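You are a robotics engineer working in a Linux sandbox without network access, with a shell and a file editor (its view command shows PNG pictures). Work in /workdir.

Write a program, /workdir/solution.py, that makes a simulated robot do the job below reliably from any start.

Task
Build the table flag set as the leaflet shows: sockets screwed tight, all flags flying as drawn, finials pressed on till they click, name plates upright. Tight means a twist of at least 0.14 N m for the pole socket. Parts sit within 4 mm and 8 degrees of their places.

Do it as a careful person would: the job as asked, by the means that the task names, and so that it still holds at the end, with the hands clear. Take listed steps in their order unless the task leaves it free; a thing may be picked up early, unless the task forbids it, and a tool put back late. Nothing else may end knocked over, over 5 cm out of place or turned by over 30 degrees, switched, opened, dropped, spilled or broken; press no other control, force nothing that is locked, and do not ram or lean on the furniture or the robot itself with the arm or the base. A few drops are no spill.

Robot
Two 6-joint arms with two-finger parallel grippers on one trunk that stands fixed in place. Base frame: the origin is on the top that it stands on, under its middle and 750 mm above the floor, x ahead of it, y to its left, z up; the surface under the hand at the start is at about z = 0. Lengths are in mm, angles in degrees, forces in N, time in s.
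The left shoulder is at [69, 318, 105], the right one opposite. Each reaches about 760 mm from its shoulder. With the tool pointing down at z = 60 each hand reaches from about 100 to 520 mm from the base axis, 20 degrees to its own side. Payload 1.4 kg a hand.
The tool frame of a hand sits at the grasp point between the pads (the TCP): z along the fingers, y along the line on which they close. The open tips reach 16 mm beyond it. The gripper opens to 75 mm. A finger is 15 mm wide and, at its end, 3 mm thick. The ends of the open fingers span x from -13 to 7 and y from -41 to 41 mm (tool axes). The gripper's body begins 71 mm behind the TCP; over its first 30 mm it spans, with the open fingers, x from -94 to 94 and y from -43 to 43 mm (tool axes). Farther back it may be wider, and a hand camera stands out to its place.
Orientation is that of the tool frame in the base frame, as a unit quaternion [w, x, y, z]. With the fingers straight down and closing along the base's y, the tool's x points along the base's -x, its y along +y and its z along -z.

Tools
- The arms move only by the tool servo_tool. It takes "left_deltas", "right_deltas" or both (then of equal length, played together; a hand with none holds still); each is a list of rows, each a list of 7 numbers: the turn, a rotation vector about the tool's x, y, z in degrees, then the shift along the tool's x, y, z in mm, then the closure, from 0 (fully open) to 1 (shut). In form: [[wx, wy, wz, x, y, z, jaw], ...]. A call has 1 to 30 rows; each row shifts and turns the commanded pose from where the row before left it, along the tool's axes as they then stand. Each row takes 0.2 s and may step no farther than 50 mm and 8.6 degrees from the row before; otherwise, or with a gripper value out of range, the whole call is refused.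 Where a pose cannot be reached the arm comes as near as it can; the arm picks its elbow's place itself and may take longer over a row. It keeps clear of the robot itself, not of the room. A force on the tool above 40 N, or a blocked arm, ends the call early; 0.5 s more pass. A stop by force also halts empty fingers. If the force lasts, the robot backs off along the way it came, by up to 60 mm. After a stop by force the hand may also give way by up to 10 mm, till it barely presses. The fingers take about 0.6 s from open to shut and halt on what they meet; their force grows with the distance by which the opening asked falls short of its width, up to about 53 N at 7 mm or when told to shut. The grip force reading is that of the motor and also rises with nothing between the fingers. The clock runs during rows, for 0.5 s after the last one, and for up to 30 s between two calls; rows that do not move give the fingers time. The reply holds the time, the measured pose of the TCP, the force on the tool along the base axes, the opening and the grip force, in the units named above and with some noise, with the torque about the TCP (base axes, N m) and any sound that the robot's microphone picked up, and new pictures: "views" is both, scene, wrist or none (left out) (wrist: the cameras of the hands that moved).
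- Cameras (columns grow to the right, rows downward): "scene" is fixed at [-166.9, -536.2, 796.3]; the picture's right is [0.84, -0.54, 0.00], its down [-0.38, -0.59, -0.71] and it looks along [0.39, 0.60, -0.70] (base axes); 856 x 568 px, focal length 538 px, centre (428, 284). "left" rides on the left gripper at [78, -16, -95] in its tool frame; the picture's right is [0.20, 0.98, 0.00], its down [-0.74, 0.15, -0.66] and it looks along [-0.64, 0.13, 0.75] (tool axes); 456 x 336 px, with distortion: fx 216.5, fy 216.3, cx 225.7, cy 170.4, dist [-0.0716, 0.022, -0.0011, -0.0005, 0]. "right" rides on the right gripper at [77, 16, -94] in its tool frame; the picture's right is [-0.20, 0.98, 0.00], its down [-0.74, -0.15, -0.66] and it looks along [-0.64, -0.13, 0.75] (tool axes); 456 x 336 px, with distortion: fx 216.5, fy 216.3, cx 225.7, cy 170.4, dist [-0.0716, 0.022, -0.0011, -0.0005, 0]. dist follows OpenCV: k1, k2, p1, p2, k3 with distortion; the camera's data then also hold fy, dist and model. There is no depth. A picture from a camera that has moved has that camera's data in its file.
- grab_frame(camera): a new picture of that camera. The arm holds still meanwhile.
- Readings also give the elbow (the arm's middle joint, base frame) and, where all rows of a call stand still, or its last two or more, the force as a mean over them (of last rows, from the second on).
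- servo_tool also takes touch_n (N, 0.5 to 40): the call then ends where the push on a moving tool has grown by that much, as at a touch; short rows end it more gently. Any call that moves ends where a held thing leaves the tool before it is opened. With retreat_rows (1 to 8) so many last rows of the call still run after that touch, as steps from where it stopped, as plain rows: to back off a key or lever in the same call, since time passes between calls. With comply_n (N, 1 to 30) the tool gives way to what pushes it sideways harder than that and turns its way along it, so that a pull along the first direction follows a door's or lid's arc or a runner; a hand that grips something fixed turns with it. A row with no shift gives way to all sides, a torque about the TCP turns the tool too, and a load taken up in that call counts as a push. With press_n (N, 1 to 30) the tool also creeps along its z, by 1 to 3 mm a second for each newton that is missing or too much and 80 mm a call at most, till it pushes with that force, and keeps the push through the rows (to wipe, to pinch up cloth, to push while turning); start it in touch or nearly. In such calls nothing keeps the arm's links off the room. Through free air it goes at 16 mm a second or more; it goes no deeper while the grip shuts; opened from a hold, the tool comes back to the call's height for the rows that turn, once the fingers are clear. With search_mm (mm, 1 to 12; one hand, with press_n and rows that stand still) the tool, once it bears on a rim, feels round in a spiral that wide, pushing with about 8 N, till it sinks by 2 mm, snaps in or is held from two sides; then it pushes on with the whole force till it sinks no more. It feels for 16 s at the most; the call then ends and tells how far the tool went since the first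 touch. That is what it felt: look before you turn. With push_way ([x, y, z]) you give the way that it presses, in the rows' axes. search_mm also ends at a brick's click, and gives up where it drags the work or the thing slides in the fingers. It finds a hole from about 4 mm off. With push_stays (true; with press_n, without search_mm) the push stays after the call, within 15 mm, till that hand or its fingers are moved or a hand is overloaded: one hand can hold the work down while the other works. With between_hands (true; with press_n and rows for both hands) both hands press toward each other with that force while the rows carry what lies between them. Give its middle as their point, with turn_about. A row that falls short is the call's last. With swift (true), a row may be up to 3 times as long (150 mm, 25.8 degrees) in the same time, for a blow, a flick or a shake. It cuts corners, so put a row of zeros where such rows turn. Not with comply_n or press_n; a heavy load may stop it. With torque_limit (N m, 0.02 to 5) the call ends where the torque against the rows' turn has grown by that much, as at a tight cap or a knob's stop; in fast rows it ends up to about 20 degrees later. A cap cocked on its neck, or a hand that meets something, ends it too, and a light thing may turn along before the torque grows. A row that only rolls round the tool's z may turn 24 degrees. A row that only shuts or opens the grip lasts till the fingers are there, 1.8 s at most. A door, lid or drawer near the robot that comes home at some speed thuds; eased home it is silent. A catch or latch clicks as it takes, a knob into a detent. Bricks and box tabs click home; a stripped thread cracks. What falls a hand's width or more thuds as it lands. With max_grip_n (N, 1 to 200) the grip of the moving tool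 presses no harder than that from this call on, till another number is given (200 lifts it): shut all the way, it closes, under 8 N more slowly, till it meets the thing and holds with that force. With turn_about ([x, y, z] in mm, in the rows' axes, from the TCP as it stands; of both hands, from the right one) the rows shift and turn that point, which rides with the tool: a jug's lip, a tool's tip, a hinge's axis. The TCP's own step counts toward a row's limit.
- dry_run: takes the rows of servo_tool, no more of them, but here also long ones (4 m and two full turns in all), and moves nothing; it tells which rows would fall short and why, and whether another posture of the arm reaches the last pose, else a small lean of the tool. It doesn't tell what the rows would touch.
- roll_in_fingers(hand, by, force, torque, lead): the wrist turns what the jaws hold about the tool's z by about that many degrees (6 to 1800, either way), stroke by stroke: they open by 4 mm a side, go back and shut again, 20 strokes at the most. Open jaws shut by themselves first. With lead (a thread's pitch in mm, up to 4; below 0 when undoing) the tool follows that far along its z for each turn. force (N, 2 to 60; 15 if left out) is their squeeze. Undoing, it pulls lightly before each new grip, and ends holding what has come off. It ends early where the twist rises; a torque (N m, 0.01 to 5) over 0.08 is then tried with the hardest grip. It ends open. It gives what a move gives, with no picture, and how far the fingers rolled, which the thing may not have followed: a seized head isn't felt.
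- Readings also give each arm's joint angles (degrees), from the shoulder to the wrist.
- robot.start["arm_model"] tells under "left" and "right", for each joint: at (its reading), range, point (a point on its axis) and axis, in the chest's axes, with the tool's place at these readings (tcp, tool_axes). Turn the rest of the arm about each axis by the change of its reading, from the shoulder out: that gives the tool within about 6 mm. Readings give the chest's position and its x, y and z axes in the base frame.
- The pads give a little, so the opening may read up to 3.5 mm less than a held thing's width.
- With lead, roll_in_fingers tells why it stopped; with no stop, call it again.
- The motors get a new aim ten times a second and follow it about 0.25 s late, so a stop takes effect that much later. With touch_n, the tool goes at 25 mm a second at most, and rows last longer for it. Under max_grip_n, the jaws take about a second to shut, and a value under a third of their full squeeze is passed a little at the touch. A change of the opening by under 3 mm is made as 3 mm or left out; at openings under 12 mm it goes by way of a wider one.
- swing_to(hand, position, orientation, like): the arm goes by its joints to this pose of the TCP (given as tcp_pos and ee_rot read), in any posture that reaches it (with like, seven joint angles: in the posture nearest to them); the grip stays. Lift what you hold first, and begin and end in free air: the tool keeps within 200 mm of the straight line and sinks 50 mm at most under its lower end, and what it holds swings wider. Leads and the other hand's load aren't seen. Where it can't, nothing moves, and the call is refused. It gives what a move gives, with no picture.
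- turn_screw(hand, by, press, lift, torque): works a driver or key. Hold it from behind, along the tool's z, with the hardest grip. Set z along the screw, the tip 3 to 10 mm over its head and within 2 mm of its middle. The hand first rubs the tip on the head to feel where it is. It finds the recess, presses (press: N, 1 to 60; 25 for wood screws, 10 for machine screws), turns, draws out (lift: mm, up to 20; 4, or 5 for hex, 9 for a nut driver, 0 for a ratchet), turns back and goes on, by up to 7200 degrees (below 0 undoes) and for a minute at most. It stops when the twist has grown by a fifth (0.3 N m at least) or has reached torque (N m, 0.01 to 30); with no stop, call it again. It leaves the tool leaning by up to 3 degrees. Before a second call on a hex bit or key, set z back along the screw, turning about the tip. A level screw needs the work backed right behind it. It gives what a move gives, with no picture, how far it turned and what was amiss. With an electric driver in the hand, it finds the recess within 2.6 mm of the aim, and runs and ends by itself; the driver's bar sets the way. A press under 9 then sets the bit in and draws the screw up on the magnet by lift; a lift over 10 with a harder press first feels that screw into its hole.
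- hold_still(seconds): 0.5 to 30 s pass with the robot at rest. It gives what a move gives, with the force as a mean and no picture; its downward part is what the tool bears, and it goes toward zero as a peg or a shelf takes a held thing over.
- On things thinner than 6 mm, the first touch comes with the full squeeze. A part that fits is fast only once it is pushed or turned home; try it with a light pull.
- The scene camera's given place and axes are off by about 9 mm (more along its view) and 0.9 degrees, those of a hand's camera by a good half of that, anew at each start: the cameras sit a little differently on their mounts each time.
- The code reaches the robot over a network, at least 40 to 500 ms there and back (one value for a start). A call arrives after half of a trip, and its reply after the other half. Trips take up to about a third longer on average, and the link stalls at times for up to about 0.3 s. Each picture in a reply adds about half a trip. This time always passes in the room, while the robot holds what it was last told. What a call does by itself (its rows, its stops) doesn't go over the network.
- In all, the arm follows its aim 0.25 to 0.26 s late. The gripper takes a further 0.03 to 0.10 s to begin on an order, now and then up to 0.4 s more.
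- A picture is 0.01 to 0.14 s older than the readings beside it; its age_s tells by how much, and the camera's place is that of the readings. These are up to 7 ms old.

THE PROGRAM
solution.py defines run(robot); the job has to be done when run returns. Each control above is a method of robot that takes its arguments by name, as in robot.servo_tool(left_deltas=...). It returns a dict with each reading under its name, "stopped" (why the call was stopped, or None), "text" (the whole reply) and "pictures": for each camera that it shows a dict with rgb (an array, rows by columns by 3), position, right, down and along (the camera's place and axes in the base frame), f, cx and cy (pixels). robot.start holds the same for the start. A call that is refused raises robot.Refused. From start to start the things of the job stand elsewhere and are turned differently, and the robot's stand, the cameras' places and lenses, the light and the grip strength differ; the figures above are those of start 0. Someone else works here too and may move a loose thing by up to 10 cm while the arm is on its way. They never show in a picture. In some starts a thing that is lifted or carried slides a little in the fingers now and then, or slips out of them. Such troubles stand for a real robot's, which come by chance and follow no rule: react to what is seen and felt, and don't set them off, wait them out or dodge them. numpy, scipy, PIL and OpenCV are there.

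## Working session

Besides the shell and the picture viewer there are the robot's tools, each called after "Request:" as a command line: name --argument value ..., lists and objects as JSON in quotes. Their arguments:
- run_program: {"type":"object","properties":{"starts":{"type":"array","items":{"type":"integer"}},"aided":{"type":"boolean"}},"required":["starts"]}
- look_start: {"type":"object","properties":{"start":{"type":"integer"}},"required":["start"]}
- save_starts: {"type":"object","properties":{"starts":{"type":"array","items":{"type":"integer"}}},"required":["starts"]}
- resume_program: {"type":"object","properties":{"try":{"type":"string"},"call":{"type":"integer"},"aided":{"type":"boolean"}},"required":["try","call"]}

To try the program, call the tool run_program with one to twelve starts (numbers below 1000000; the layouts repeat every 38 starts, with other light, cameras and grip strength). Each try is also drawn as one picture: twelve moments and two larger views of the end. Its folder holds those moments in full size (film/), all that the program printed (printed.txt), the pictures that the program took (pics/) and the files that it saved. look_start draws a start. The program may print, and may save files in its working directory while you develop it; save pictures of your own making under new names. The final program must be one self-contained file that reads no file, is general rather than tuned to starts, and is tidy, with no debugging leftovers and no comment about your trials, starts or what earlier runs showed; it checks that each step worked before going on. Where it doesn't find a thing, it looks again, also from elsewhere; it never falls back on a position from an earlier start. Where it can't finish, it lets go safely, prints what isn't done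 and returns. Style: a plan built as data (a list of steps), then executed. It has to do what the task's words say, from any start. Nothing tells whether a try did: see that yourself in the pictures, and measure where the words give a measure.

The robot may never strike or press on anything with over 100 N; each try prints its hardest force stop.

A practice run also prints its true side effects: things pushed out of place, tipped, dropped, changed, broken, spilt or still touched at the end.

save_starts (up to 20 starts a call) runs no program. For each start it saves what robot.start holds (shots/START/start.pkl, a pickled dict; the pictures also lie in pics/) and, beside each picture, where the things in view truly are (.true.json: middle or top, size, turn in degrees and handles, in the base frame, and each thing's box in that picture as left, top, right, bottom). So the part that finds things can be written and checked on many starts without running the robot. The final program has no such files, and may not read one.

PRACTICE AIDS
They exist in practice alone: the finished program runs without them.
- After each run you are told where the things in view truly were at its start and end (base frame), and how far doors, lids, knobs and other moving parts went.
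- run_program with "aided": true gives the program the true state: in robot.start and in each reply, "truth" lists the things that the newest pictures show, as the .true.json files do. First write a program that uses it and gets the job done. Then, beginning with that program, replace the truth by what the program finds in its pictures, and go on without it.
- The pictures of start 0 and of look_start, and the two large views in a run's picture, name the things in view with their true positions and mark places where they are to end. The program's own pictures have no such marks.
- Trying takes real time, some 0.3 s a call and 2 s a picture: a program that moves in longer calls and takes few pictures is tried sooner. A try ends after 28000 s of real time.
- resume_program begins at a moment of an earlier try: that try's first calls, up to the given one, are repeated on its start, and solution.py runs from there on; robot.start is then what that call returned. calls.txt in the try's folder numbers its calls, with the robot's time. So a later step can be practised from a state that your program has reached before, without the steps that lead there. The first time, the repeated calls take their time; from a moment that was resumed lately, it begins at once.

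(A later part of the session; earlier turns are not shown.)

Request:
resume_program --try "012_start1" --call 62 --aided true

```text
start 1: the program ran to its end; ended at 284 s after 61 calls; force stops 0; side effects: flag socket is still touched; picture: runs/013_start1/film.png
truly, at the start (base frame, mm): flag set base middle [275.0, 12.0, 17.0], turned -11.0 degrees; flag pole middle [288.0, 365.0, 87.0], turned -90.0 degrees; chinese table flag middle [410.0, -263.0, 12.0], turned -45.0 degrees; flag pole middle [348.0, 365.0, 87.0], turned -90.0 degrees; office flag middle [252.0, -185.0, 9.0], turned -121.0 degrees; flag pole middle [408.0, 365.0, 87.0], turned -90.0 degrees; german table flag middle [348.0, -252.0, 37.0], turned -90.0 degrees; china name plate middle [348.0, -385.0, 25.0], turned 0.0 degrees; germany name plate middle [348.0, -350.0, 25.0], turned 0.0 degrees; pole socket middle [362.0, 282.0, 20.0], turned 97.0 degrees; finial middle [307.0, 431.0, 8.0], turned -62.0 degrees; pole socket middle [457.0, 192.0, 16.0], turned -7.0 degrees; finial middle [385.0, 207.0, 16.0], turned -125.0 degrees; pole socket middle [447.0, 260.0, 22.0], turned 57.0 degrees; finial middle [232.0, 227.0, 8.0], turned 34.0 degrees; pole board middle [348.0, 295.0, 18.0], turned -90.0 degrees
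truly, at the end (base frame, mm): flag set base middle [275.0, 12.0, 17.0], turned -11.0 degrees; flag pole middle [288.0, 365.0, 87.0], turned -90.0 degrees; chinese table flag middle [410.0, -263.0, 12.0], turned -45.0 degrees; flag pole middle [348.0, 365.0, 87.0], turned -90.0 degrees; office flag middle [252.0, -185.0, 9.0], turned -121.0 degrees; german table flag middle [348.0, -252.0, 37.0], turned -90.0 degrees; china name plate middle [348.0, -385.0, 25.0], turned 0.0 degrees; germany name plate middle [348.0, -350.0, 25.0], turned 0.0 degrees; finial middle [307.0, 431.0, 8.0], turned -62.0 degrees; pole socket middle [248.0, 40.0, 74.0], turned 116.0 degrees; pole board middle [348.0, 295.0, 18.0], turned -90.0 degrees; leaflet middle [597.0, 112.0, 133.0], turned -91.0 degrees; yellow plug middle [503.0, -175.0, 12.0], turned 89.0 degrees; flag board middle [348.0, -295.0, 21.0], turned -90.0 degrees; blue plug middle [537.0, -205.0, 11.0], turned 2.0 degrees; yellow lead middle [503.0, -385.0, 7.0]
resumed (np.float64(0.0), '/workdir/runs/012_start1/ck_0062.pkl') 1 stock
    socket scores 0.84, 1.6 mm from where it was, lean 90
    move: left cost 16.7 grasp at [-9.18 -3.08 19.  ] tilt 90 goal [308.51 109.31  14.13] lean 90
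    confirmed 0.88 [-0.22 -0.07 -0.02 -0.28  0.34 -0.06]
    pick miss [-1.32  0.29 -3.17 -0.09  0.32  0.02]
    in hand: width 37.8 support 0.91 n 77 [ 0.26 -0.16 -1.33 -0.28  3.46 -0.05] [0.33 0.15 0.41 0.57 3.77 0.47]
    move: left cost 15.6 grasp at [-4.57 -3.14 18.81] tilt 90 goal [305.11 104.89  14.13] lean 90
    in hand: width 37.8 support 0.90 n 75 [-0.58  0.14  1.04  0.59 -1.47  0.05] [0.34 0.16 0.44 0.61 3.87 0.51]
    set down miss [ 0.55 -0.35  1.55 -0.04 -0.3   0.  ]
    socket scores 0.69, 1.1 mm from where it was, lean 102
    move: left cost 9.0 grasp at [-10.35   0.    33.08] tilt 60 goal [ 190.   -100.      4.03] lean 15
    confirmed 0.54 [-0.11  0.13 -0.25 -1.14  1.29 -0.53]
    pick miss [ 0.05 -0.8  -0.06  0.07  0.01  0.08]
    in hand: width 16.4 support 0.92 n 38 [ 0.65 -0.29 -0.37 -0.3   7.61 -0.55] [0.76 0.24 1.18 0.92 0.71 0.83]
    move: left cost 4.8 grasp at [-8.85 -0.34 32.79] tilt 52 goal [290.   120.     4.03] lean 15
    in hand: width 16.4 support 0.97 n 38 [ 0.94 -0.25 -1.61  0.03 -0.4  -0.11] [0.75 0.24 1.15 0.89 0.71 0.76]
    set down miss [ 0.38 -1.11  4.24 -0.52  0.11  0.03]
    socket scores 0.78, 16.2 mm from where it was, lean 0
    move: left cost 0.1 grasp at [ 2.91 -0.   32.  ] tilt 0 goal [257.47  31.7   18.96] lean 1
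    confirmed 0.39 [ 0.45  0.46 -0.29 -0.07 -0.18  2.09]
    pick miss [ 1.03 -0.06  0.4   0.01 -0.29 -0.16]
    in hand: width 17.4 support 0.72 n 43 [-1.91  0.09  3.9  -0.02  4.74  0.05] [1.19 0.25 1.25 0.62 1.94 0.97]
    move: left cost 0.0 grasp at [ 6.23  0.09 34.9 ] tilt 5 goal [257.47  31.7   18.96] lean 1
    in hand: width 17.4 support 0.66 n 43 [ 1.16 -0.03 -1.03  0.18 -1.39  0.1 ] [1.27 0.28 1.18 0.58 1.79 0.97]
[('flag set base', [275.0, 12.0, 17.0], -11.0, 0), ('pole socket', [362.0, 282.0, 20.0], 97.0, 101), ('pole socket', [457.0, 192.0, 16.0], -6.0, 84), ('pole socket', [248.0, 40.0, 74.0], 116.0, 6)]
== ck 123 clock 284 cpu 14 next 2 hover
end clock 283.6 cpu 14 calls 123
```

```bash
cd /workdir && cat > vv.py <<'EOF'
# vv.py run kind half cols [calls...] : crops round the held thing (or the one of that kind nearest the picture's middle), with the believed outline
import sys,glob
from lg import *
from mont import mont
KINDS={k.name:k for k in [BASE,POLE_BOARD,FLAG_BOARD,SOCKET,FINIAL,POLE,TRAY,LEAFLET,*FLAGS,*PLATES]}
def vload(run,call):
    d=pickle.load(open(f'/workdir/runs/{run}/views/{call:04d}.pkl','rb')); v=unpack(d); v.things=[Thing(KINDS[n],p) for n,p,h in d['things']]; v.held=next((t for t,x in zip(v.things,d['things']) if x[2]),None); return v
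def calls(run): return sorted(int(f[-8:-4]) for f in glob.glob(f'/workdir/runs/{run}/views/*.pkl'))
def shot(v,p,half,n=250,things=(),label=''):
    l=carry(inverse(v.camera),[p])[0]; c=to_pixels(l); h=half*FOCAL/max(l[2],60); s=n/(2*h); M=np.array([[-s,0,(c[0]+h)*s],[0,-s,(c[1]+h)*s]])
    im=cv2.warpAffine(np.clip(v.rgb*v.gains*1.15,0,255).astype(np.uint8)[...,::-1],M,(n,n),flags=cv2.INTER_CUBIC)
    for t in things:
        for u in trace(t.kind.solids,t.pose,v,()).pixels@M[:,:2].T+M[:,2]: cv2.circle(im,(int(u[0]*8),int(u[1]*8)),5,(0,255,0),-1,cv2.LINE_AA,3)
    cv2.putText(im,label,(3,12),0,.45,(255,255,0),1); return im
if __name__=='__main__':
    run,kind,half,cols=sys.argv[1],sys.argv[2],float(sys.argv[3]),int(sys.argv[4]); cs=[int(c) for c in sys.argv[5:]] or calls(run); ims=[]
    if len(cs)==2 and cs[1]<0: cs=[c for c in calls(run) if cs[0]<=c<=-cs[1]]
    for c in cs:
        v=vload(run,c); ts=[t for t in v.things if kind in t.kind.name]
        t=v.held if v.held in ts else min(ts,key=lambda t:length(v.pixels([t.middle()])[0]-CENTRE)+length(t.middle()-v.camera[:3,3]))
        ims.append(shot(v,t.middle(),half,1000//cols,[t],f'{c}{"H" if t is v.held else ""}'))
    cv2.imwrite('/workdir/v/a.png',mont(ims,cols))
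EOF
python vv.py 013_start1 socket 35 5; ls runs/013_start1/views; head -3 runs/013_start1/calls.txt; tail -2 runs/013_start1/calls.txt
```

```text
0065.pkl
0067.pkl
0070.pkl
0076.pkl
0078.pkl
0085.pkl
0088.pkl
0091.pkl
0099.pkl
0101.pkl
0108.pkl
0110.pkl
0113.pkl
0121.pkl
0123.pkl
1 2.3 s servo_tool
2 3.2 s swing_to
3 5.5 s servo_tool
122 282.7 s servo_tool
123 283.6 s servo_tool
```

View /workdir/v/a.png

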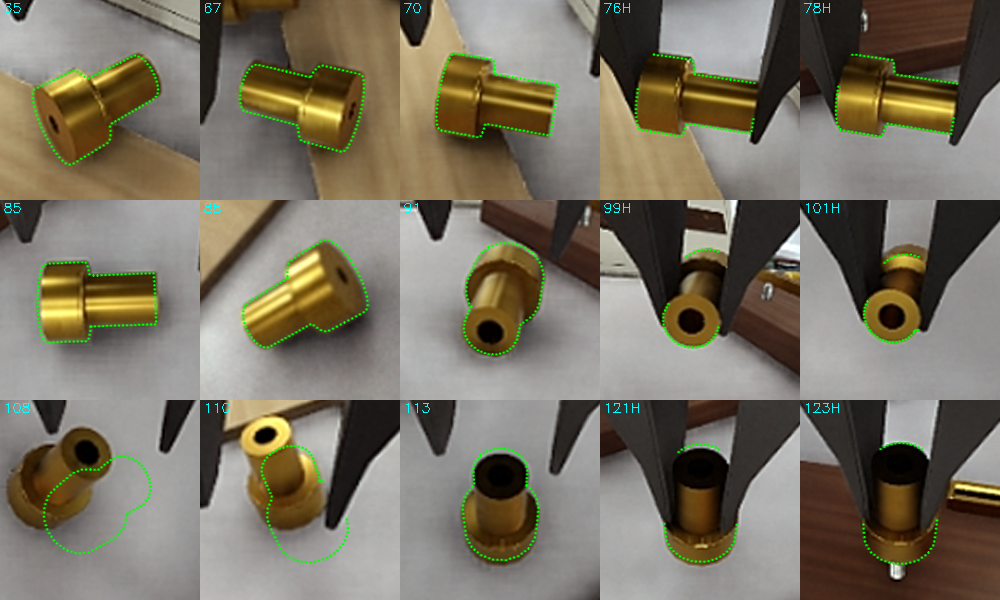

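```bash
cd /workdir && python - <<'EOF'
s=open('src/b_shapes.py').read()
s=s.replace('''class Kind:
    """A sort of thing: its pieces, the colours that give it away, and the ways it may rest, as (roll, pitch)."""

    def __init__(self, name, solids, colours=(), rests=((0, 0),)):
        self.name, self.solids, self.colours = name, solids, colours
''','''def rim(height, radius):
    return lathe([(height - 0.03, radius), (height + 0.03, radius)], "rim")


class Kind:
    """A sort of thing: its pieces, the colours that give it away, the ways it may rest, as (roll, pitch), and its inner edges."""

    def __init__(self, name, solids, colours=(), rests=((0, 0),), rims=()):
        self.name, self.solids, self.colours, self.drawn = name, solids, colours, solids + list(rims)
''')
open('src/b_shapes.py','w').write(s)
s=open('src/h_parts.py').read()
s=s.replace('''("brass",), ((0, 0), (0, 101), (0, 180)))''','''("brass",), ((0, 0), (0, 101), (0, 180)), [rim(38.05, 8.6), rim(38.15, 4.2), rim(-0.05, 13.4), rim(-0.15, 3), rim(14.05, 13.4)])''')
open('src/h_parts.py','w').write(s)
EOF
cat > t22.py <<'EOF'
from vv import *
import shapefit
def inner(v):
    w=copy.copy(v); w.place(np.eye(4),inverse(v.tool)@v.camera,v.gains); return w
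ims=[]
for c,p in ((76,76),(78,76),(99,99),(101,99),(121,121),(123,121)):
    v=vload('013_start1',c); u=vload('013_start1',p); prior=inverse(u.tool)@u.held.pose; pivot=carry(inverse(prior),[(-2,0,7)])[0]; w=inner(v)
    for solids in (SOCKET.solids,SOCKET.drawn):
        f=fit_outline(solids,prior,[w],(1.5,.4,1.5,1,3,1),reaches=(4,3,2,2),sway=.05,pivot=pivot)
        print(c,round(f.support,2),f.count,offset(f.pose@shift(*pivot),prior@shift(*pivot)),f.spread)
    k=Kind('x',SOCKET.drawn); ims.append(shot(w,carry(f.pose,[(0,0,22)])[0],26,330,[Thing(k,f.pose)],str(c)))
cv2.imwrite('v/a.png',mont(ims,3))
EOF
python t22.py
```

```text
76 0.93 76 [ 0.19 -0.15 -1.2  -0.25  1.57 -0.08] [0.31 0.14 0.39 0.58 2.67 0.47]
76 0.95 139 [-0.08 -0.09 -0.81  0.22  1.12  0.09] [0.25 0.11 0.32 0.37 2.44 0.32]
78 0.89 75 [-0.38  0.02 -0.07  0.49  1.17 -0.15] [0.34 0.16 0.43 0.61 2.2  0.53]
78 0.93 136 [-0.5   0.03  0.05  0.69  0.55  0.28] [0.28 0.12 0.35 0.37 2.41 0.33]
99 0.89 36 [ 0.21 -0.19 -0.   -0.16  5.4  -0.31] [0.64 0.22 0.97 0.93 0.76 0.79]
99 0.91 82 [ 0.89 -0.34 -1.84 -0.07  0.49 -0.49] [0.49 0.18 0.76 0.89 0.56 0.67]
101 0.94 37 [ 0.37 -0.2  -0.98  0.    0.05 -0.22] [0.59 0.21 0.91 0.92 0.73 0.74]
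101 0.97 82 [ 0.9  -0.34 -1.81  0.    0.39 -0.36] [0.49 0.18 0.76 0.88 0.55 0.64]
121 0.7 42 [ 0.75 -0.12  1.09 -0.04  0.83  0.05] [0.83 0.24 0.91 0.6  1.24 0.97]
121 0.85 108 [ 1.68 -0.22  0.15 -0.02 -0.31  0.02] [0.43 0.15 0.53 0.31 0.52 0.92]
123 0.64 43 [ 1.05 -0.2   0.78  0.17  0.6   0.09] [0.78 0.24 0.86 0.61 1.18 0.96]
123 0.82 107 [ 1.92 -0.33 -0.11  0.06 -0.45  0.03] [0.45 0.15 0.54 0.31 0.55 0.92]
```

View /workdir/v/a.png

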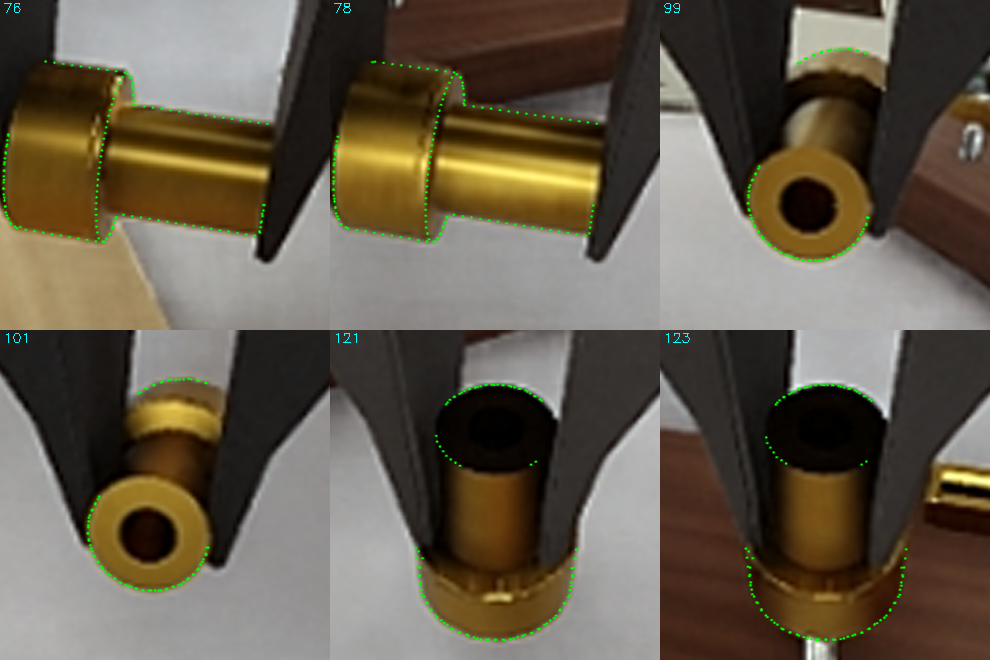

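```bash
cd /workdir && python - <<'EOF'
s=open('src/d_vision.py').read()
s=s.replace("alike = np.array([other.colour == solid.colour for other in solids])[piece]","alike = np.array([other.colour == solid.colour != \"rim\" for other in solids])[piece]")
open('src/d_vision.py','w').write(s)
s=open('src/h_search.py').read()
s=s.replace("fit = fit_outline(kind.solids, start, views, slack, [piece","fit = fit_outline(kind.drawn, start, views, slack, [piece")
open('src/h_search.py','w').write(s)
s=open('src/h_parts.py').read()
s=s.replace('''("brass",), ((0, 0), (0, 86), (0, 106)))''','''("brass",), ((0, 0), (0, 86), (0, 106)), [rim(-0.05, 7.1), rim(-0.15, 4.3)])''')
open('src/h_parts.py','w').write(s)
s=open('src/l_handling.py').read()
old=s[s.index("def check_grip"):s.index("def close_on")]
new='''def check_grip(arm):
    """Looks how the held thing sits between the pads, and gives the picture."""
    view, kind = arm.look(), arm.held.kind
    if not gripping(arm):
        raise Trouble(f"the {kind.name} is not between the fingers")
    inner, before = copy.copy(view), inverse(arm.grasp)
    inner.place(np.eye(4), arm.build.camera, arm.gains)
    pivot = carry(arm.grasp, [(-2, 0, 7)])[0]

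    def fitted(prior, slack, *aside):
        start = nudge(before @ shift(*pivot), aside or np.zeros(6)) @ shift(*-pivot)
        return fit_outline(kind.drawn, start, [inner], np.array((1.2, 0.4, 1.2, 1, 2.5, 1)) * (slack, 1, slack, 1, slack, 1),
                           reaches=(4, 3, 2, 2), prior=prior, sway=0.05, pivot=pivot)

    best = fitted(inverse(arm.taken), 1)
    if best.support < 0.75:
        slid = max((fitted(None, 2, x, 0, z, 0, tilt, 0) for x, z, tilt in zip(*grid((-4, 0, 4), (-4, 0, 4, 8), (-10, 0, 10)))), key=lambda fit: fit.support)
        if slid.support > best.support + 0.12:
            print(f"the {kind.name} has slid in the fingers ({best.support:.2f})")
            best, arm.taken = slid, inverse(slid.pose)
    print(f"    in hand: width {arm.width:.1f} support {best.support:.2f} n {best.count}", offset(best.pose @ shift(*pivot), before @ shift(*pivot)), best.spread)
    arm.grasp = inverse(best.pose)
    arm.held.pose = arm.tool @ best.pose
    return view


'''
s=s.replace(old,new)
s=s.replace("(1, 0, 1, 0, 1, 0))\n","(1, 0, 1, 0, 1, 0))\n    arm.taken = arm.grasp\n")
open('src/l_handling.py','w').write(s)
s=open('src/f_arm.py').read()
s=s.replace("self.held, self.grasp, self.grips = None, None, None","self.held, self.grips, self.grasp, self.taken = None, None, None, None")
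open('src/f_arm.py','w').write(s)
EOF
cat >> dev.py <<'EOF'
def state_line(arm,tag=''):
    r=arm.reply; n=arm.name
    print(tag,'part',arm.held.pose[:3,3] if arm.held else arm.tool[:3,3],'lag',arm.aim-arm.read,'F',r[n+'_wrist_force'],'T',r[n+'_wrist_torque'],'w',arm.width,[l for l in r['text'].split('\n') if not l.startswith(('left','right','chest','clock'))])
def raw(arm,rows,**k):
    jaw=float(np.clip(1-arm.opening/OPENING,0,1))
    arm.take_readings(arm.robot.servo_tool(**{arm.name+'_deltas':[[*map(float,r),jaw] for r in rows]},**k))
EOF
cat > x2.py <<'EOF'
def run(robot):
    cell,i,move=begin(robot)
    try:
        arm=move.arm; u=pickle.load(open('/workdir/runs/013_start1/views/0121.pkl','rb')); arm.taken=arm.grasp=inverse([p for n,p,h in u['things'] if h][0])@u['tool']
        check_grip(arm); base=cell.all(BASE)[0]
        arm.glide(shift(z=45)@move.goal@arm.grasp@shift(x=20)); v=check_grip(arm)
        f=fit_thing(BASE,base.pose,[v],cell.others(base),(2,2,1,.3,.3,.5),(4,3,2)); print('base',f.score,offset(f.pose,base.pose)); base.pose=f.pose
        goal=pose(move.goal[:3,:3],seat(cell,STUDS[1],BASE_TOP)[:3,3]); print('goal',goal[:3,3])
        arm.glide(shift(z=19)@goal@arm.grasp); arm.settle(shift(z=19)@goal@arm.grasp,.7,4); state_line(arm,'hover')
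        arm.servo([arm.aim],views='both'); print(truths(cell,'socket','base'))
        checkpoint(cell,3,'over',move)
        for z in (16,13,10,7,4):
            arm.follow(arm.line(arm.tool,shift(z=z)@goal@arm.grasp,[.5,1]),False); state_line(arm,z)
        arm.servo([arm.aim],views='both'); print(truths(cell,'socket','base'))
        for k in range(3):
            arm.follow(arm.solve(shift(z=4)@goal@turn(Z,-np.linspace(30*k,30*k+30,6)[1:])@arm.grasp),False); state_line(arm,f'turn{k}')
        arm.servo([arm.aim],views='both'); print(truths(cell,'socket','base'))
        arm.follow(arm.line(arm.tool,shift(z=12)@arm.tool,[.3,.6,1]),False); state_line(arm,'pull')
        arm.servo([arm.aim],views='both'); print(truths(cell,'socket','base'))
    except Exception: traceback.print_exc(file=sys.stdout)
    finish(cell)
EOF
python build.py dev.py x2.py
```

```text
(no output)
```

Request:
resume_program --try "013_start1" --call 123 --aided true

```text
start 1: the program ran to its end; ended at 310 s after 20 calls; force stops 0; side effects: flag socket is still touched; picture: runs/014_start1/film.png
truly, at the start (base frame, mm): flag set base middle [275.0, 12.0, 17.0], turned -11.0 degrees; flag pole middle [288.0, 365.0, 87.0], turned -90.0 degrees; chinese table flag middle [410.0, -263.0, 12.0], turned -45.0 degrees; flag pole middle [348.0, 365.0, 87.0], turned -90.0 degrees; office flag middle [252.0, -185.0, 9.0], turned -121.0 degrees; flag pole middle [408.0, 365.0, 87.0], turned -90.0 degrees; german table flag middle [348.0, -252.0, 37.0], turned -90.0 degrees; china name plate middle [348.0, -385.0, 25.0], turned 0.0 degrees; germany name plate middle [348.0, -350.0, 25.0], turned 0.0 degrees; pole socket middle [362.0, 282.0, 20.0], turned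 97.0 degrees; finial middle [307.0, 431.0, 8.0], turned -62.0 degrees; pole socket middle [457.0, 192.0, 16.0], turned -7.0 degrees; finial middle [385.0, 207.0, 16.0], turned -125.0 degrees; pole socket middle [447.0, 260.0, 22.0], turned 57.0 degrees; finial middle [232.0, 227.0, 8.0], turned 34.0 degrees; pole board middle [348.0, 295.0, 18.0], turned -90.0 degrees
truly, at the end (base frame, mm): flag set base middle [275.0, 12.0, 17.0], turned -11.0 degrees; flag pole middle [288.0, 365.0, 87.0], turned -90.0 degrees; chinese table flag middle [410.0, -263.0, 12.0], turned -45.0 degrees; office flag middle [252.0, -185.0, 9.0], turned -121.0 degrees; flag pole middle [408.0, 365.0, 87.0], turned -90.0 degrees; german table flag middle [348.0, -252.0, 37.0], turned -90.0 degrees; china name plate middle [348.0, -385.0, 25.0], turned 0.0 degrees; germany name plate middle [348.0, -350.0, 25.0], turned 0.0 degrees; finial middle [307.0, 431.0, 8.0], turned -62.0 degrees; pole socket middle [248.0, 38.0, 59.0], turned 39.0 degrees; finial middle [232.0, 227.0, 8.0], turned 36.0 degrees; pole board middle [348.0, 295.0, 18.0], turned -90.0 degrees; leaflet middle [597.0, 112.0, 133.0], turned -91.0 degrees; flag board middle [348.0, -295.0, 21.0], turned -90.0 degrees; yellow lead middle [503.0, -385.0, 7.0]; blue lead middle [537.0, -415.0, 7.0]
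resumed (np.float64(0.0), '/workdir/runs/013_start1/ck_0123.pkl') 2 hover
    in hand: width 17.4 support 0.87 n 165 [ 1.61 -0.33  0.25 -0.01 -0.25 -0.01] [0.29 0.1  0.39 0.22 0.31 0.9 ]
    in hand: width 17.4 support 0.90 n 164 [-0.05  0.03  0.05 -0.07 -0.01  0.36] [0.29 0.1  0.4  0.22 0.3  0.91]
base 0.7112518980893597 [-0.44 -1.29  0.41 -0.19  0.05  0.26]
goal [256.93  30.36  19.32]
hover part [257.22  30.32  37.71] lag [-0.02 -0.44 -0.27 -0.03 -0.09 -0.2 ] F [0.2, -0.2, -1.7] T [0.0, 0.0, -0.04] w 17.4 []
[('flag set base', [275.0, 12.0, 17.0], -11.0, 0), ('pole socket', [250.0, 34.0, 55.0], 117.0, 0)]
== ck 131 clock 295 cpu 1 next 3 over
16 part [257.69  27.91  35.93] lag [-0.11  0.13  0.56 -0.39  0.29 -0.55] F [1.5, -1.8, 1.3] T [0.11, -0.01, -0.03] w 17.4 []
13 part [260.12  28.3   35.31] lag [-0.35  0.3   0.8  -0.47 -0.46 -0.55] F [2.5, -3.3, 3.9] T [0.01, 0.14, -0.02] w 17.4 []
10 part [259.26  28.23  34.84] lag [-0.46  0.44  1.25 -1.1   0.69 -0.56] F [-0.5, 0.3, 1.3] T [-0.09, -0.14, 0.03] w 17.4 []
7 part [259.39  28.13  34.87] lag [-0.27  0.69  1.58 -1.53  0.79 -0.37] F [3.1, -4.5, 7.3] T [-0.01, 0.08, -0.03] w 17.4 []
4 part [259.94  28.2   34.57] lag [-0.35  0.84  2.06 -2.1   0.78 -0.46] F [3.0, -4.6, 8.4] T [0.03, 0.06, -0.02] w 17.4 []
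[('flag set base', [275.0, 12.0, 17.0], -11.0, 0), ('pole socket', [252.0, 32.0, 52.0], 117.0, 1)]
turn0 part [259.03  27.44  34.92] lag [-0.23  0.37  1.38 -1.44 -0.75  0.49] F [4.0, -8.1, 5.6] T [0.08, -0.01, 0.08] w 17.4 []
turn1 part [257.29  27.41  34.86] lag [ 0.5   0.4   1.3  -1.58 -0.88  0.28] F [0.4, -4.9, 7.0] T [-0.1, 0.04, 0.06] w 17.4 []
turn2 part [259.    31.91  30.63] lag [ 0.35 -0.18  1.05  0.24 -0.15  0.1 ] F [-0.6, -3.9, 3.1] T [0.0, 0.11, 0.06] w 17.4 []
[('flag set base', [275.0, 12.0, 17.0], -11.0, 0), ('pole socket', [249.0, 37.0, 48.0], 39.0, 4)]
pull part [258.37  34.18  41.89] lag [ 0.21 -1.08 -0.76  0.06 -0.43  0.01] F [-1.3, -0.9, -3.7] T [-0.05, 0.01, 0.01] w 17.4 []
[('flag set base', [275.0, 12.0, 17.0], -11.0, 0), ('pole socket', [248.0, 38.0, 59.0], 39.0, 3)]
end clock 309.8 cpu 1 calls 143
```

```bash
cd /workdir && cat > x2.py <<'EOF'
def run(robot):
    cell,i,move=begin(robot)
    try:
        arm=move.arm; arm.glide(shift(z=25)@arm.tool); arm.settle(shift(z=3)@arm.tool,.1,1); print(arm.read)
        def tcp(): return np.array(arm.reply['left_tcp_pos'])
        for j,step in ((0,.06),(1,.09),(2,.07),(3,.1),(4,.1)):
            fr=links(arm.stated_root,arm.read); rate=np.radians(1000*np.array([joint_torques(fr,fr[6,:3,3],w)[j] for w in np.eye(3)]))
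            p0=tcp(); a0=arm.aim.copy(); out=[]
            for k in list(range(1,13))+list(range(10,-13,-2)):
                arm.servo([a0+np.eye(6)[j]*step*k]); out.append(round((tcp()-p0)@rate/(rate@rate)/step,1))
            print(j,'mm/step',round(length(rate)*step,2),*out)
            arm.servo(a0+np.outer((1.5,-1.1,.7,-.3,0),SHAKE))
        p0=tcp()
        arm.servo([arm.aim+(.25,.4,.3,.35,.4,0)])
        for k in range(4): print(tcp()-p0); arm.servo([arm.aim]*10)
    except Exception: traceback.print_exc(file=sys.stdout)
    finish(cell)
EOF
python build.py dev.py x2.py
```

```text
(no output)
```

Request:
resume_program --try "014_start1" --call 131

```text
start 1: the program ran to its end; ended at 424 s after 132 calls; force stops 0; side effects: flag socket is still touched; picture: runs/015_start1/film.png
truly, at the start (base frame, mm): flag set base middle [275.0, 12.0, 17.0], turned -11.0 degrees; flag pole middle [288.0, 365.0, 87.0], turned -90.0 degrees; chinese table flag middle [410.0, -263.0, 12.0], turned -45.0 degrees; flag pole middle [348.0, 365.0, 87.0], turned -90.0 degrees; office flag middle [252.0, -185.0, 9.0], turned -121.0 degrees; flag pole middle [408.0, 365.0, 87.0], turned -90.0 degrees; german table flag middle [348.0, -252.0, 37.0], turned -90.0 degrees; china name plate middle [348.0, -385.0, 25.0], turned 0.0 degrees; germany name plate middle [348.0, -350.0, 25.0], turned 0.0 degrees; pole socket middle [362.0, 282.0, 20.0], turned 97.0 degrees; finial middle [307.0, 431.0, 8.0], turned -62.0 degrees; pole socket middle [457.0, 192.0, 16.0], turned -7.0 degrees; finial middle [385.0, 207.0, 16.0], turned -125.0 degrees; pole socket middle [447.0, 260.0, 22.0], turned 57.0 degrees; finial middle [232.0, 227.0, 8.0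], turned 34.0 degrees; pole board middle [348.0, 295.0, 18.0], turned -90.0 degrees
truly, at the end (base frame, mm): flag set base middle [275.0, 12.0, 17.0], turned -11.0 degrees; flag pole middle [288.0, 365.0, 87.0], turned -90.0 degrees; chinese table flag middle [410.0, -263.0, 12.0], turned -45.0 degrees; flag pole middle [348.0, 365.0, 87.0], turned -90.0 degrees; office flag middle [252.0, -185.0, 9.0], turned -121.0 degrees; german table flag middle [348.0, -252.0, 37.0], turned -90.0 degrees; china name plate middle [348.0, -385.0, 25.0], turned 0.0 degrees; germany name plate middle [348.0, -350.0, 25.0], turned 0.0 degrees; finial middle [307.0, 431.0, 8.0], turned -62.0 degrees; pole socket middle [252.0, 32.0, 83.0], turned 117.0 degrees; pole board middle [348.0, 295.0, 18.0], turned -90.0 degrees; yellow plug middle [503.0, -175.0, 12.0], turned 89.0 degrees; leaflet middle [597.0, 112.0, 133.0], turned -91.0 degrees; flag board middle [348.0, -295.0, 21.0], turned -90.0 degrees; blue plug middle [537.0, -205.0, 11.0], turned 2.0 degrees; grey plug middle [571.0, -185.0, 11.0], turned 2.0 degrees
resumed (np.float64(0.0), '/workdir/runs/014_start1/ck_0131.pkl') 3 over
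[-56.57  20.61  86.71  75.9    1.49  44.3 ]
0 mm/step 0.34 0.0 1.4 1.9 2.3 1.3 2.4 2.8 2.2 2.6 3.3 3.8 4.3 3.9 1.7 2.8 -0.1 1.7 1.6 0.8 -1.4 -2.5 -5.3 -5.4 -8.0
1 mm/step 0.47 -0.2 -0.2 -0.2 0.6 0.5 0.4 0.4 0.6 0.6 1.3 1.1 1.3 1.3 1.1 1.1 1.1 1.1 0.7 0.6 -0.2 -0.2 -2.1 -2.3 -2.8
2 mm/step 0.4 0.0 -0.3 -0.2 0.0 0.2 0.0 0.4 2.2 2.3 2.4 4.7 4.6 4.9 5.1 4.9 4.9 4.7 4.3 -0.1 -2.2 -2.7 -5.3 -7.5 -7.5
3 mm/step 0.42 -0.1 0.1 1.2 2.1 2.7 2.2 7.2 6.6 6.6 6.6 7.2 12.7 11.5 11.7 11.5 7.7 8.0 7.5 3.7 3.5 1.2 0.7 -0.9 -3.4
4 mm/step 0.3 -0.1 0.9 0.7 1.9 2.4 2.4 2.5 2.5 3.2 4.1 4.1 6.2 6.1 5.2 5.1 4.3 5.0 5.1 4.0 3.7 0.9 -0.5 -0.8 -4.5
[-0.3  0.9 -0.1]
[-0.3  1.  -0.1]
[-0.3  1.  -0.1]
[-0.3  1.1 -0.2]
end clock 424.1 cpu 1 calls 263
```

```bash
cd /workdir
cat >> dev.py <<'EOF'
def read_way(arm,way):
    """true direction -> direction in the rows' axes"""
    t=links(arm.stated_root,arm.build.read_joints(arm.solve(np.array([arm.tool,nudge(arm.tool,np.r_[way*2,0,0,0])])),0))[:,6]
    return unit((inverse(t[0])@t[1])[:3,3])
EOF
cat > x2.py <<'EOF'
def run(robot):
    cell,i,move=begin(robot)
    try:
        arm=move.arm; goal=pose(move.goal[:3,:3],seat(cell,STUDS[1],BASE_TOP)[:3,3])
        for dx,dy,pn in ((0,0,4),(2.5,0,4),(-2.5,0,4),(0,3,4),(0,-2,4),(-2,3,2),(2,2,2)):
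            arm.settle(shift(dx,dy,17.5)@goal@arm.grasp,.8,2); print('from',offset(arm.held.pose,goal)); t=arm.reply['clock']
            raw(arm,[[0]*6]*2,press_n=pn,search_mm=5,push_way=read_way(arm,-UP).tolist()); state_line(arm); print('   at',offset(arm.held.pose,goal),arm.reply['clock']-t,arm.reply['stopped'])
            arm.lose_aim(); w=read_way(arm,UP); raw(arm,[[0,0,0,*(w*6)]]*5,views='scene'); print('   up',offset(arm.held.pose,goal),truths(cell,'base')); arm.renew_aim()
    except Exception: traceback.print_exc(file=sys.stdout)
    finish(cell)
EOF
python build.py dev.py x2.py
```

```text
(no output)
```

Request:
resume_program --try "014_start1" --call 131 --aided true

```text
start 1: the program ran to its end; ended at 469 s after 35 calls; force stops 0; side effects: flag socket is still touched; picture: runs/016_start1/film.png
truly, at the start (base frame, mm): flag set base middle [275.0, 12.0, 17.0], turned -11.0 degrees; flag pole middle [288.0, 365.0, 87.0], turned -90.0 degrees; chinese table flag middle [410.0, -263.0, 12.0], turned -45.0 degrees; flag pole middle [348.0, 365.0, 87.0], turned -90.0 degrees; office flag middle [252.0, -185.0, 9.0], turned -121.0 degrees; flag pole middle [408.0, 365.0, 87.0], turned -90.0 degrees; german table flag middle [348.0, -252.0, 37.0], turned -90.0 degrees; china name plate middle [348.0, -385.0, 25.0], turned 0.0 degrees; germany name plate middle [348.0, -350.0, 25.0], turned 0.0 degrees; pole socket middle [362.0, 282.0, 20.0], turned 97.0 degrees; finial middle [307.0, 431.0, 8.0], turned -62.0 degrees; pole socket middle [457.0, 192.0, 16.0], turned -7.0 degrees; finial middle [385.0, 207.0, 16.0], turned -125.0 degrees; pole socket middle [447.0, 260.0, 22.0], turned 57.0 degrees; finial middle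 [232.0, 227.0, 8.0], turned 34.0 degrees; pole board middle [348.0, 295.0, 18.0], turned -90.0 degrees
truly, at the end (base frame, mm): flag set base middle [276.0, 17.0, 21.0], turned -2.0 degrees; flag pole middle [288.0, 365.0, 87.0], turned -90.0 degrees; chinese table flag middle [410.0, -263.0, 12.0], turned -45.0 degrees; flag pole middle [348.0, 365.0, 87.0], turned -90.0 degrees; office flag middle [252.0, -185.0, 9.0], turned -121.0 degrees; german table flag middle [348.0, -252.0, 37.0], turned -90.0 degrees; china name plate middle [348.0, -385.0, 25.0], turned 0.0 degrees; germany name plate middle [348.0, -350.0, 25.0], turned 0.0 degrees; finial middle [307.0, 431.0, 8.0], turned -62.0 degrees; pole socket middle [247.0, 33.0, 51.0], turned 102.0 degrees; pole board middle [348.0, 295.0, 18.0], turned -90.0 degrees; yellow plug middle [503.0, -175.0, 12.0], turned 89.0 degrees; leaflet middle [597.0, 112.0, 133.0], turned -91.0 degrees; flag board middle [348.0, -295.0, 21.0], turned -90.0 degrees; blue plug middle [537.0, -205.0, 11.0], turned 2.0 degrees; grey plug middle [571.0, -185.0, 11.0], turned 2.0 degrees
13] 18.30000000000001 None
   up [ 0.76  3.24  7.31 -0.45  1.03 -0.01] [('flag set base', [275.0, 12.0, 17.0], -11.0, 0)]
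from [-0.58  2.61  7.68  1.05  1.15  0.22]
 part [258.82  32.37  24.96] lag [-0.79 -0.84 -4.03  3.83 -1.57 -0.8 ] F [-7.4, 1.7, 6.9] T [-0.26, -0.41, -0.05] w 16.4 ['the left tool went since the first touch: [0.2, 0.7, -0.7]']
   at [ 1.88  2.01  5.64 -0.49  0.75  0.02] 18.19999999999999 None
   up [1.83 5.07 6.96 0.74 1.56 0.33] [('flag set base', [276.0, 14.0, 17.0], -12.0, 0)]
from [-3.57 -0.99  9.73  0.61  0.73 -0.07]
 part [255.2   28.64  25.01] lag [-0.96 -3.18 -3.56  4.03 -1.22 -0.78] F [-6.9, 5.7, 6.4] T [-0.31, -0.17, -0.11] w 16.4 ['the left tool went since the first touch: [0.3, 0.7, -0.5]']
   at [-1.73 -1.72  5.69 -0.88  0.5  -0.1 ] 18.899999999999977 None
   up [-1.73 -0.88  7.23  0.04  1.1  -0.09] [('flag set base', [273.0, 9.0, 17.0], -10.0, 0)]
from [-1.55  1.46 12.83 -0.17  0.39 -0.13]
 part [257.59  33.34  25.4 ] lag [-0.12 -1.05 -8.07  8.68 -0.83 -0.39] F [-3.3, -1.6, 4.8] T [0.12, 0.15, -0.01] w 16.7 ['the left tool went since the first touch: [0.0, 0.8, -0.6]']
   at [ 0.66  2.98  6.08 -2.29 -1.78 -0.24] 19.100000000000023 None
   up [-0.51  3.47 10.08 -2.32 -0.3  -0.05] [('flag set base', [273.0, 13.0, 18.0], -11.0, 2)]
from [-3.85 -1.82 23.33 -0.03  0.46  0.11]
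 part [257.53  39.58  28.26] lag [  0.47   3.71 -12.92  10.41   1.37   0.26] F [4.1, -5.3, 7.7] T [0.31, 0.42, 0.03] w 17.7 ['the left tool went since the first touch: [-0.6, 0.4, -2.0]']
   at [ 0.6   9.22  8.94 -2.27 -4.96 -0.12] 19.599999999999966 None
   up [-5.94 12.56 11.95 -1.59 -2.24 -0.11] [('flag set base', [268.0, 20.0, 17.0], -12.0, 1)]
from [-4.85  6.62 16.57  0.93  0.47  0.11]
 part [255.81  37.63  29.09] lag [ -0.77   6.91 -16.13  13.52  -1.96  -0.47] F [4.1, -7.8, 4.8] T [0.25, 0.52, 0.06] w 17.7 ['the left tool went since the first touch: [-0.5, 1.1, -2.2]']
   at [-1.13  7.27  9.78 -7.74 -4.36 -0.07] 19.600000000000023 None
   up [-14.38  26.72  13.03  -3.08  -1.28  -0.04] [('flag set base', [261.0, 38.0, 17.0], -6.0, 1)]
from [-0.11  4.07 20.01  0.45  0.63  0.03]
 part [255.86  38.4   35.07] lag [ 0.57 -2.48 -3.1  -1.39 -0.37  0.82] F [-4.4, 10.5, -8.1] T [-0.04, -0.02, -0.05] w 16.4 ['the left tool went since the first touch: [0.1, 4.4, -3.6]']
   at [-1.08  8.04 15.75  2.28 -0.21 -0.08] 17.399999999999977 None
   up [-2.65 -6.77 29.84 -0.07  0.42 -0.36] [('flag set base', [276.0, 15.0, 24.0], -2.0, 12)]
end clock 469.0 cpu 1 calls 166
```

```bash
cd /workdir && head -8 runs/016_start1/printed.txt | cut -c1-260
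```

```text
resumed (np.float64(0.0), '/workdir/runs/014_start1/ck_0131.pkl') 3 over
from [ 1.08 -0.81 17.91 -0.11 -0.06 -0.2 ]
 part [258.56  30.93  25.33] lag [-0.95  1.   -4.36  4.82 -1.21 -1.17] F [-5.4, 2.3, 6.0] T [-0.17, -0.06, -0.04] w 16.4 ['the left tool went since the first touch: [0.0, 0.6, -2.7]']
   at [ 1.63  0.57  6.02 -2.16 -0.21 -0.13] 18.30000000000001 None
   up [ 0.76  3.24  7.31 -0.45  1.03 -0.01] [('flag set base', [275.0, 12.0, 17.0], -11.0, 0)]
from [-0.58  2.61  7.68  1.05  1.15  0.22]
 part [258.82  32.37  24.96] lag [-0.79 -0.84 -4.03  3.83 -1.57 -0.8 ] F [-7.4, 1.7, 6.9] T [-0.26, -0.41, -0.05] w 16.4 ['the left tool went since the first touch: [0.2, 0.7, -0.7]']
   at [ 1.88  2.01  5.64 -0.49  0.75  0.02] 18.19999999999999 None
```

```bash
cd /workdir
python - <<'EOF'
s=open('/workdir/src/f_arm.py').read()
s=s.replace('''    def creep(self''','''    def aims_for(self, tools):
        """Joint aims for tool poses, with no lead on the friction."""
        postures = self.solve(tools)
        if self.leeway(postures).min() < -1.5:
            raise Trouble(f"the {self.name} arm can't reach that far")
        return self.build.read_joints(postures, 0) + self.leads.mean(0)

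    def push_offset(self, point, force):
        """What to add to the joint aims for the hand to push with a force at a point."""
        return joint_torques(self.frames(self.joints), point, force) / STIFFNESS

    def creep(self''')
open('/workdir/src/f_arm.py','w').write(s)
EOF
cat > x2.py <<'EOF'
def run(robot):
    cell,i,move=begin(robot)
    try:
        arm=move.arm; goal=pose(move.goal[:3,:3],seat(cell,STUDS[1],BASE_TOP)[:3,3])@shift(0,0,0); goal[:2,3]+=(1.2,.6)
        q=arm.solve(goal@turn(Z,np.arange(-180,180,30))@arm.grasp); print(q.round())
        arm.settle(shift(0,0,17.5)@goal@arm.grasp,.6,3); print('from',offset(arm.held.pose,goal))
        zs=np.linspace(17,6,8); a=arm.aims_for(shift(z=zs)@goal@arm.grasp)+np.outer(.6*(-1)**np.arange(8),SHAKE)
        arm.servo(a); print('at',offset(arm.held.pose,goal)); state_line(arm)
        push=arm.push_offset(goal[:3,3],-4*UP); a=arm.aims_for(shift(z=6)@goal@arm.grasp)
        arm.servo(a+push+np.outer((1,-1,.6,-.6,0),SHAKE)); print('at',offset(arm.held.pose,goal)); state_line(arm)
        checkpoint(cell,4,'on',move)
        socket=arm.held; at=pose(goal[:3,:3],socket.pose[:3,3]); grasp=arm.grasp
        yaws=np.arange(-180,180,4.); ok=arm.leeway(arm.solve(at@turn(Z,yaws)@grasp))>4
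        lo=hi=45
        while ok[(lo-1)%90] and hi-lo<50: lo-=1
        while ok[(hi+1)%90] and hi-lo<50: hi+=1
        lo,hi=lo*4-180,hi*4-180; print(lo,hi); y=0
        for stroke in range(16):
            ys=np.linspace(y,lo,int((y-lo)/7.5)+2)[1:]
            arm.servo(arm.aims_for(at@turn(Z,ys)@grasp)+arm.push_offset(at[:3,3],-1.5*UP)-(0,0,0,0,0,0),views='scene' if stroke%4==0 else 'none')
            print(stroke,offset(arm.held.pose,at@turn(Z,lo)),'lag6',(arm.aim-arm.read)[5].round(2),'T',arm.reply['left_wrist_torque'],'F',arm.force,arm.width,truths(cell,'base') if stroke%4==0 else '')
            if abs((arm.aim-arm.read)[5])>1.6: break
            at=pose(at[:3,:3],socket.pose[:3,3]); arm.held=None; arm.opening=31
            arm.servo([arm.aim]*2); arm.servo(arm.aims_for(at@turn(Z,np.linspace(lo,hi,int((hi-lo)/7.5)+2))@grasp)); y=hi
            arm.set_opening(0,max_grip_n=20); arm.held=socket
    except Exception: traceback.print_exc(file=sys.stdout)
    finish(cell)
EOF
python build.py dev.py x2.py
```

```text
(no output)
```

Request:
resume_program --try "014_start1" --call 131 --aided true

```text
start 1: the program ran to its end; ended at 446 s after 42 calls; force stops 0; side effects: none; picture: runs/017_start1/film.png
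truly, at the start (base frame, mm): flag set base middle [275.0, 12.0, 17.0], turned -11.0 degrees; flag pole middle [288.0, 365.0, 87.0], turned -90.0 degrees; chinese table flag middle [410.0, -263.0, 12.0], turned -45.0 degrees; flag pole middle [348.0, 365.0, 87.0], turned -90.0 degrees; office flag middle [252.0, -185.0, 9.0], turned -121.0 degrees; flag pole middle [408.0, 365.0, 87.0], turned -90.0 degrees; german table flag middle [348.0, -252.0, 37.0], turned -90.0 degrees; china name plate middle [348.0, -385.0, 25.0], turned 0.0 degrees; germany name plate middle [348.0, -350.0, 25.0], turned 0.0 degrees; pole socket middle [362.0, 282.0, 20.0], turned 97.0 degrees; finial middle [307.0, 431.0, 8.0], turned -62.0 degrees; pole socket middle [457.0, 192.0, 16.0], turned -7.0 degrees; finial middle [385.0, 207.0, 16.0], turned -125.0 degrees; pole socket middle [447.0, 260.0, 22.0], turned 57.0 degrees; finial middle [232.0, 227.0, 8.0], turned 34.0 degrees; pole board middle [348.0, 295.0, 18.0], turned -90.0 degrees
truly, at the end (base frame, mm): flag set base middle [275.0, 12.0, 17.0], turned -11.0 degrees; flag pole middle [288.0, 365.0, 87.0], turned -90.0 degrees; chinese table flag middle [410.0, -263.0, 12.0], turned -45.0 degrees; flag pole middle [348.0, 365.0, 87.0], turned -90.0 degrees; office flag middle [252.0, -185.0, 9.0], turned -121.0 degrees; german table flag middle [348.0, -252.0, 37.0], turned -90.0 degrees; china name plate middle [348.0, -385.0, 25.0], turned 0.0 degrees; germany name plate middle [348.0, -350.0, 25.0], turned 0.0 degrees; finial middle [307.0, 431.0, 8.0], turned -62.0 degrees; pole socket middle [249.0, 35.0, 41.0], turned 116.0 degrees; pole board middle [348.0, 295.0, 18.0], turned -90.0 degrees; yellow plug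 middle [503.0, -175.0, 12.0], turned 89.0 degrees; flag board middle [348.0, -295.0, 21.0], turned -90.0 degrees; leaflet middle [597.0, 112.0, 133.0], turned -91.0 degrees; blue plug middle [537.0, -205.0, 11.0], turned 2.0 degrees; grey plug middle [571.0, -185.0, 11.0], turned 2.0 degrees
115.   57.    1. -159.]
 [ -55.    7.  115.   57.    1.  167.]
 [ -58.    9.  113.   57.    1.  133.]
 [ -60.   13.  107.   59.    1.  101.]
 [ -60.   18.  101.   60.    1.   72.]
 [ -58.   22.   96.   62.    1.   44.]
 [ -55.   24.   92.   63.    1.   17.]
 [ -51.   25.   92.   63.    1.  -10.]
 [ -48.   23.   95.   62.    2.  -37.]
 [ -46.   19.  100.   60.    2.  -65.]
 [ -45.   14.  106.   59.    2.  -94.]]
from [ 0.1  -0.44 17.41 -0.01 -0.1   0.09]
at [-2.17  0.21  9.16 -0.11  0.05  0.12]
 part [255.97  31.17  28.48] lag [-0.17 -0.38  0.51 -0.1   0.08 -0.13] F [2.9, -2.8, 0.1] T [0.17, 0.12, 0.0] w 17.4 []
at [-1.    0.36  8.78 -0.09  0.08  0.2 ]
 part [257.13  31.32  28.1 ] lag [-0.15  0.75  1.   -1.01  0.4   0.04] F [-0.4, -0.1, 5.2] T [-0.04, -0.05, -0.02] w 17.4 []
== ck 136 clock 304 cpu 1 next 4 on
-68 132
0 [ 0.35 -1.   -0.23  0.1  -0.01  0.6 ] lag6 0.52 T [0.14, 0.14, 0.09] F [ 3.9 -6.9  1.9] 17.4 [('flag set base', [275.0, 12.0, 17.0], -11.0, 0)]
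1 [-0.22  0.6  -1.61  0.46  0.53  0.51] lag6 0.19 T [-0.05, 0.09, 0.11] F [ 2.  -1.3  1.4] 16.4 
2 [-0.05 -0.4  -0.25  0.19  0.18  0.46] lag6 0.31 T [0.14, 0.15, 0.09] F [ 3.7 -6.7  2.1] 17.4 
3 [-0.36  0.06 -1.67  0.52  0.35  0.4 ] lag6 0.26 T [-0.01, 0.16, 0.02] F [ 2.5 -4.5  1.5] 17.1 
4 [-0.78 -0.26 -0.8   0.27  0.68  0.78] lag6 0.51 T [0.05, 0.24, 0.11] F [ 2.7 -6.6  2. ] 16.4 [('flag set base', [275.0, 12.0, 17.0], -11.0, 0)]
5 [ 1.72  0.49 -0.89  0.56  0.14  0.72] lag6 0.37 T [-0.05, 0.1, 0.11] F [ 1.7 -2.5 -0.1] 17.4 
6 [-0.81 -0.11 -0.54  0.5   0.91  0.72] lag6 0.37 T [-0.08, 0.15, 0.12] F [ 2.7 -5.9  2.3] 17.1 
7 [ 1.45  0.3  -1.06  0.59  0.39  1.43] lag6 1.04 T [0.03, 0.07, 0.31] F [ 1.8 -5.3  2.9] 16.4 
8 [ 0.71 -0.06  0.23  0.61  0.51  0.72] lag6 0.38 T [-0.16, 0.05, 0.04] F [ 1.6 -4.2  2.3] 16.7 [('flag set base', [275.0, 12.0, 17.0], -11.0, 0)]
Traceback (most recent call last):
  File "solution.py", line 1926, in run
    arm.servo(arm.aims_for(at@turn(Z,ys)@grasp)+arm.push_offset(at[:3,3],-1.5*UP)-(0,0,0,0,0,0),views='scene' if stroke%4==0 else 'none')
    ~~~~~~~~~^^^^^^^^^^^^^^^^^^^^^^^^^^^^^^^^^^^^^^^^^^^^^^^^^^^^^^^^^^^^^^^^^^^^^^^^^^^^^^^^^^^^^^^^^^^^^^^^^^^^^^^^^^^^^^^^^^^^^^^^^^^^
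  File "solution.py", line 805, in servo
    raise Trouble(f"the {self.name} arm was stopped: {self.reply['stopped']}")
<run_path>.Trouble: the left arm was stopped: stopped in row 13 (left hand): the held thing left the tool; the commanded pose is now the measured one
end clock 446.4 cpu 1 calls 173
```

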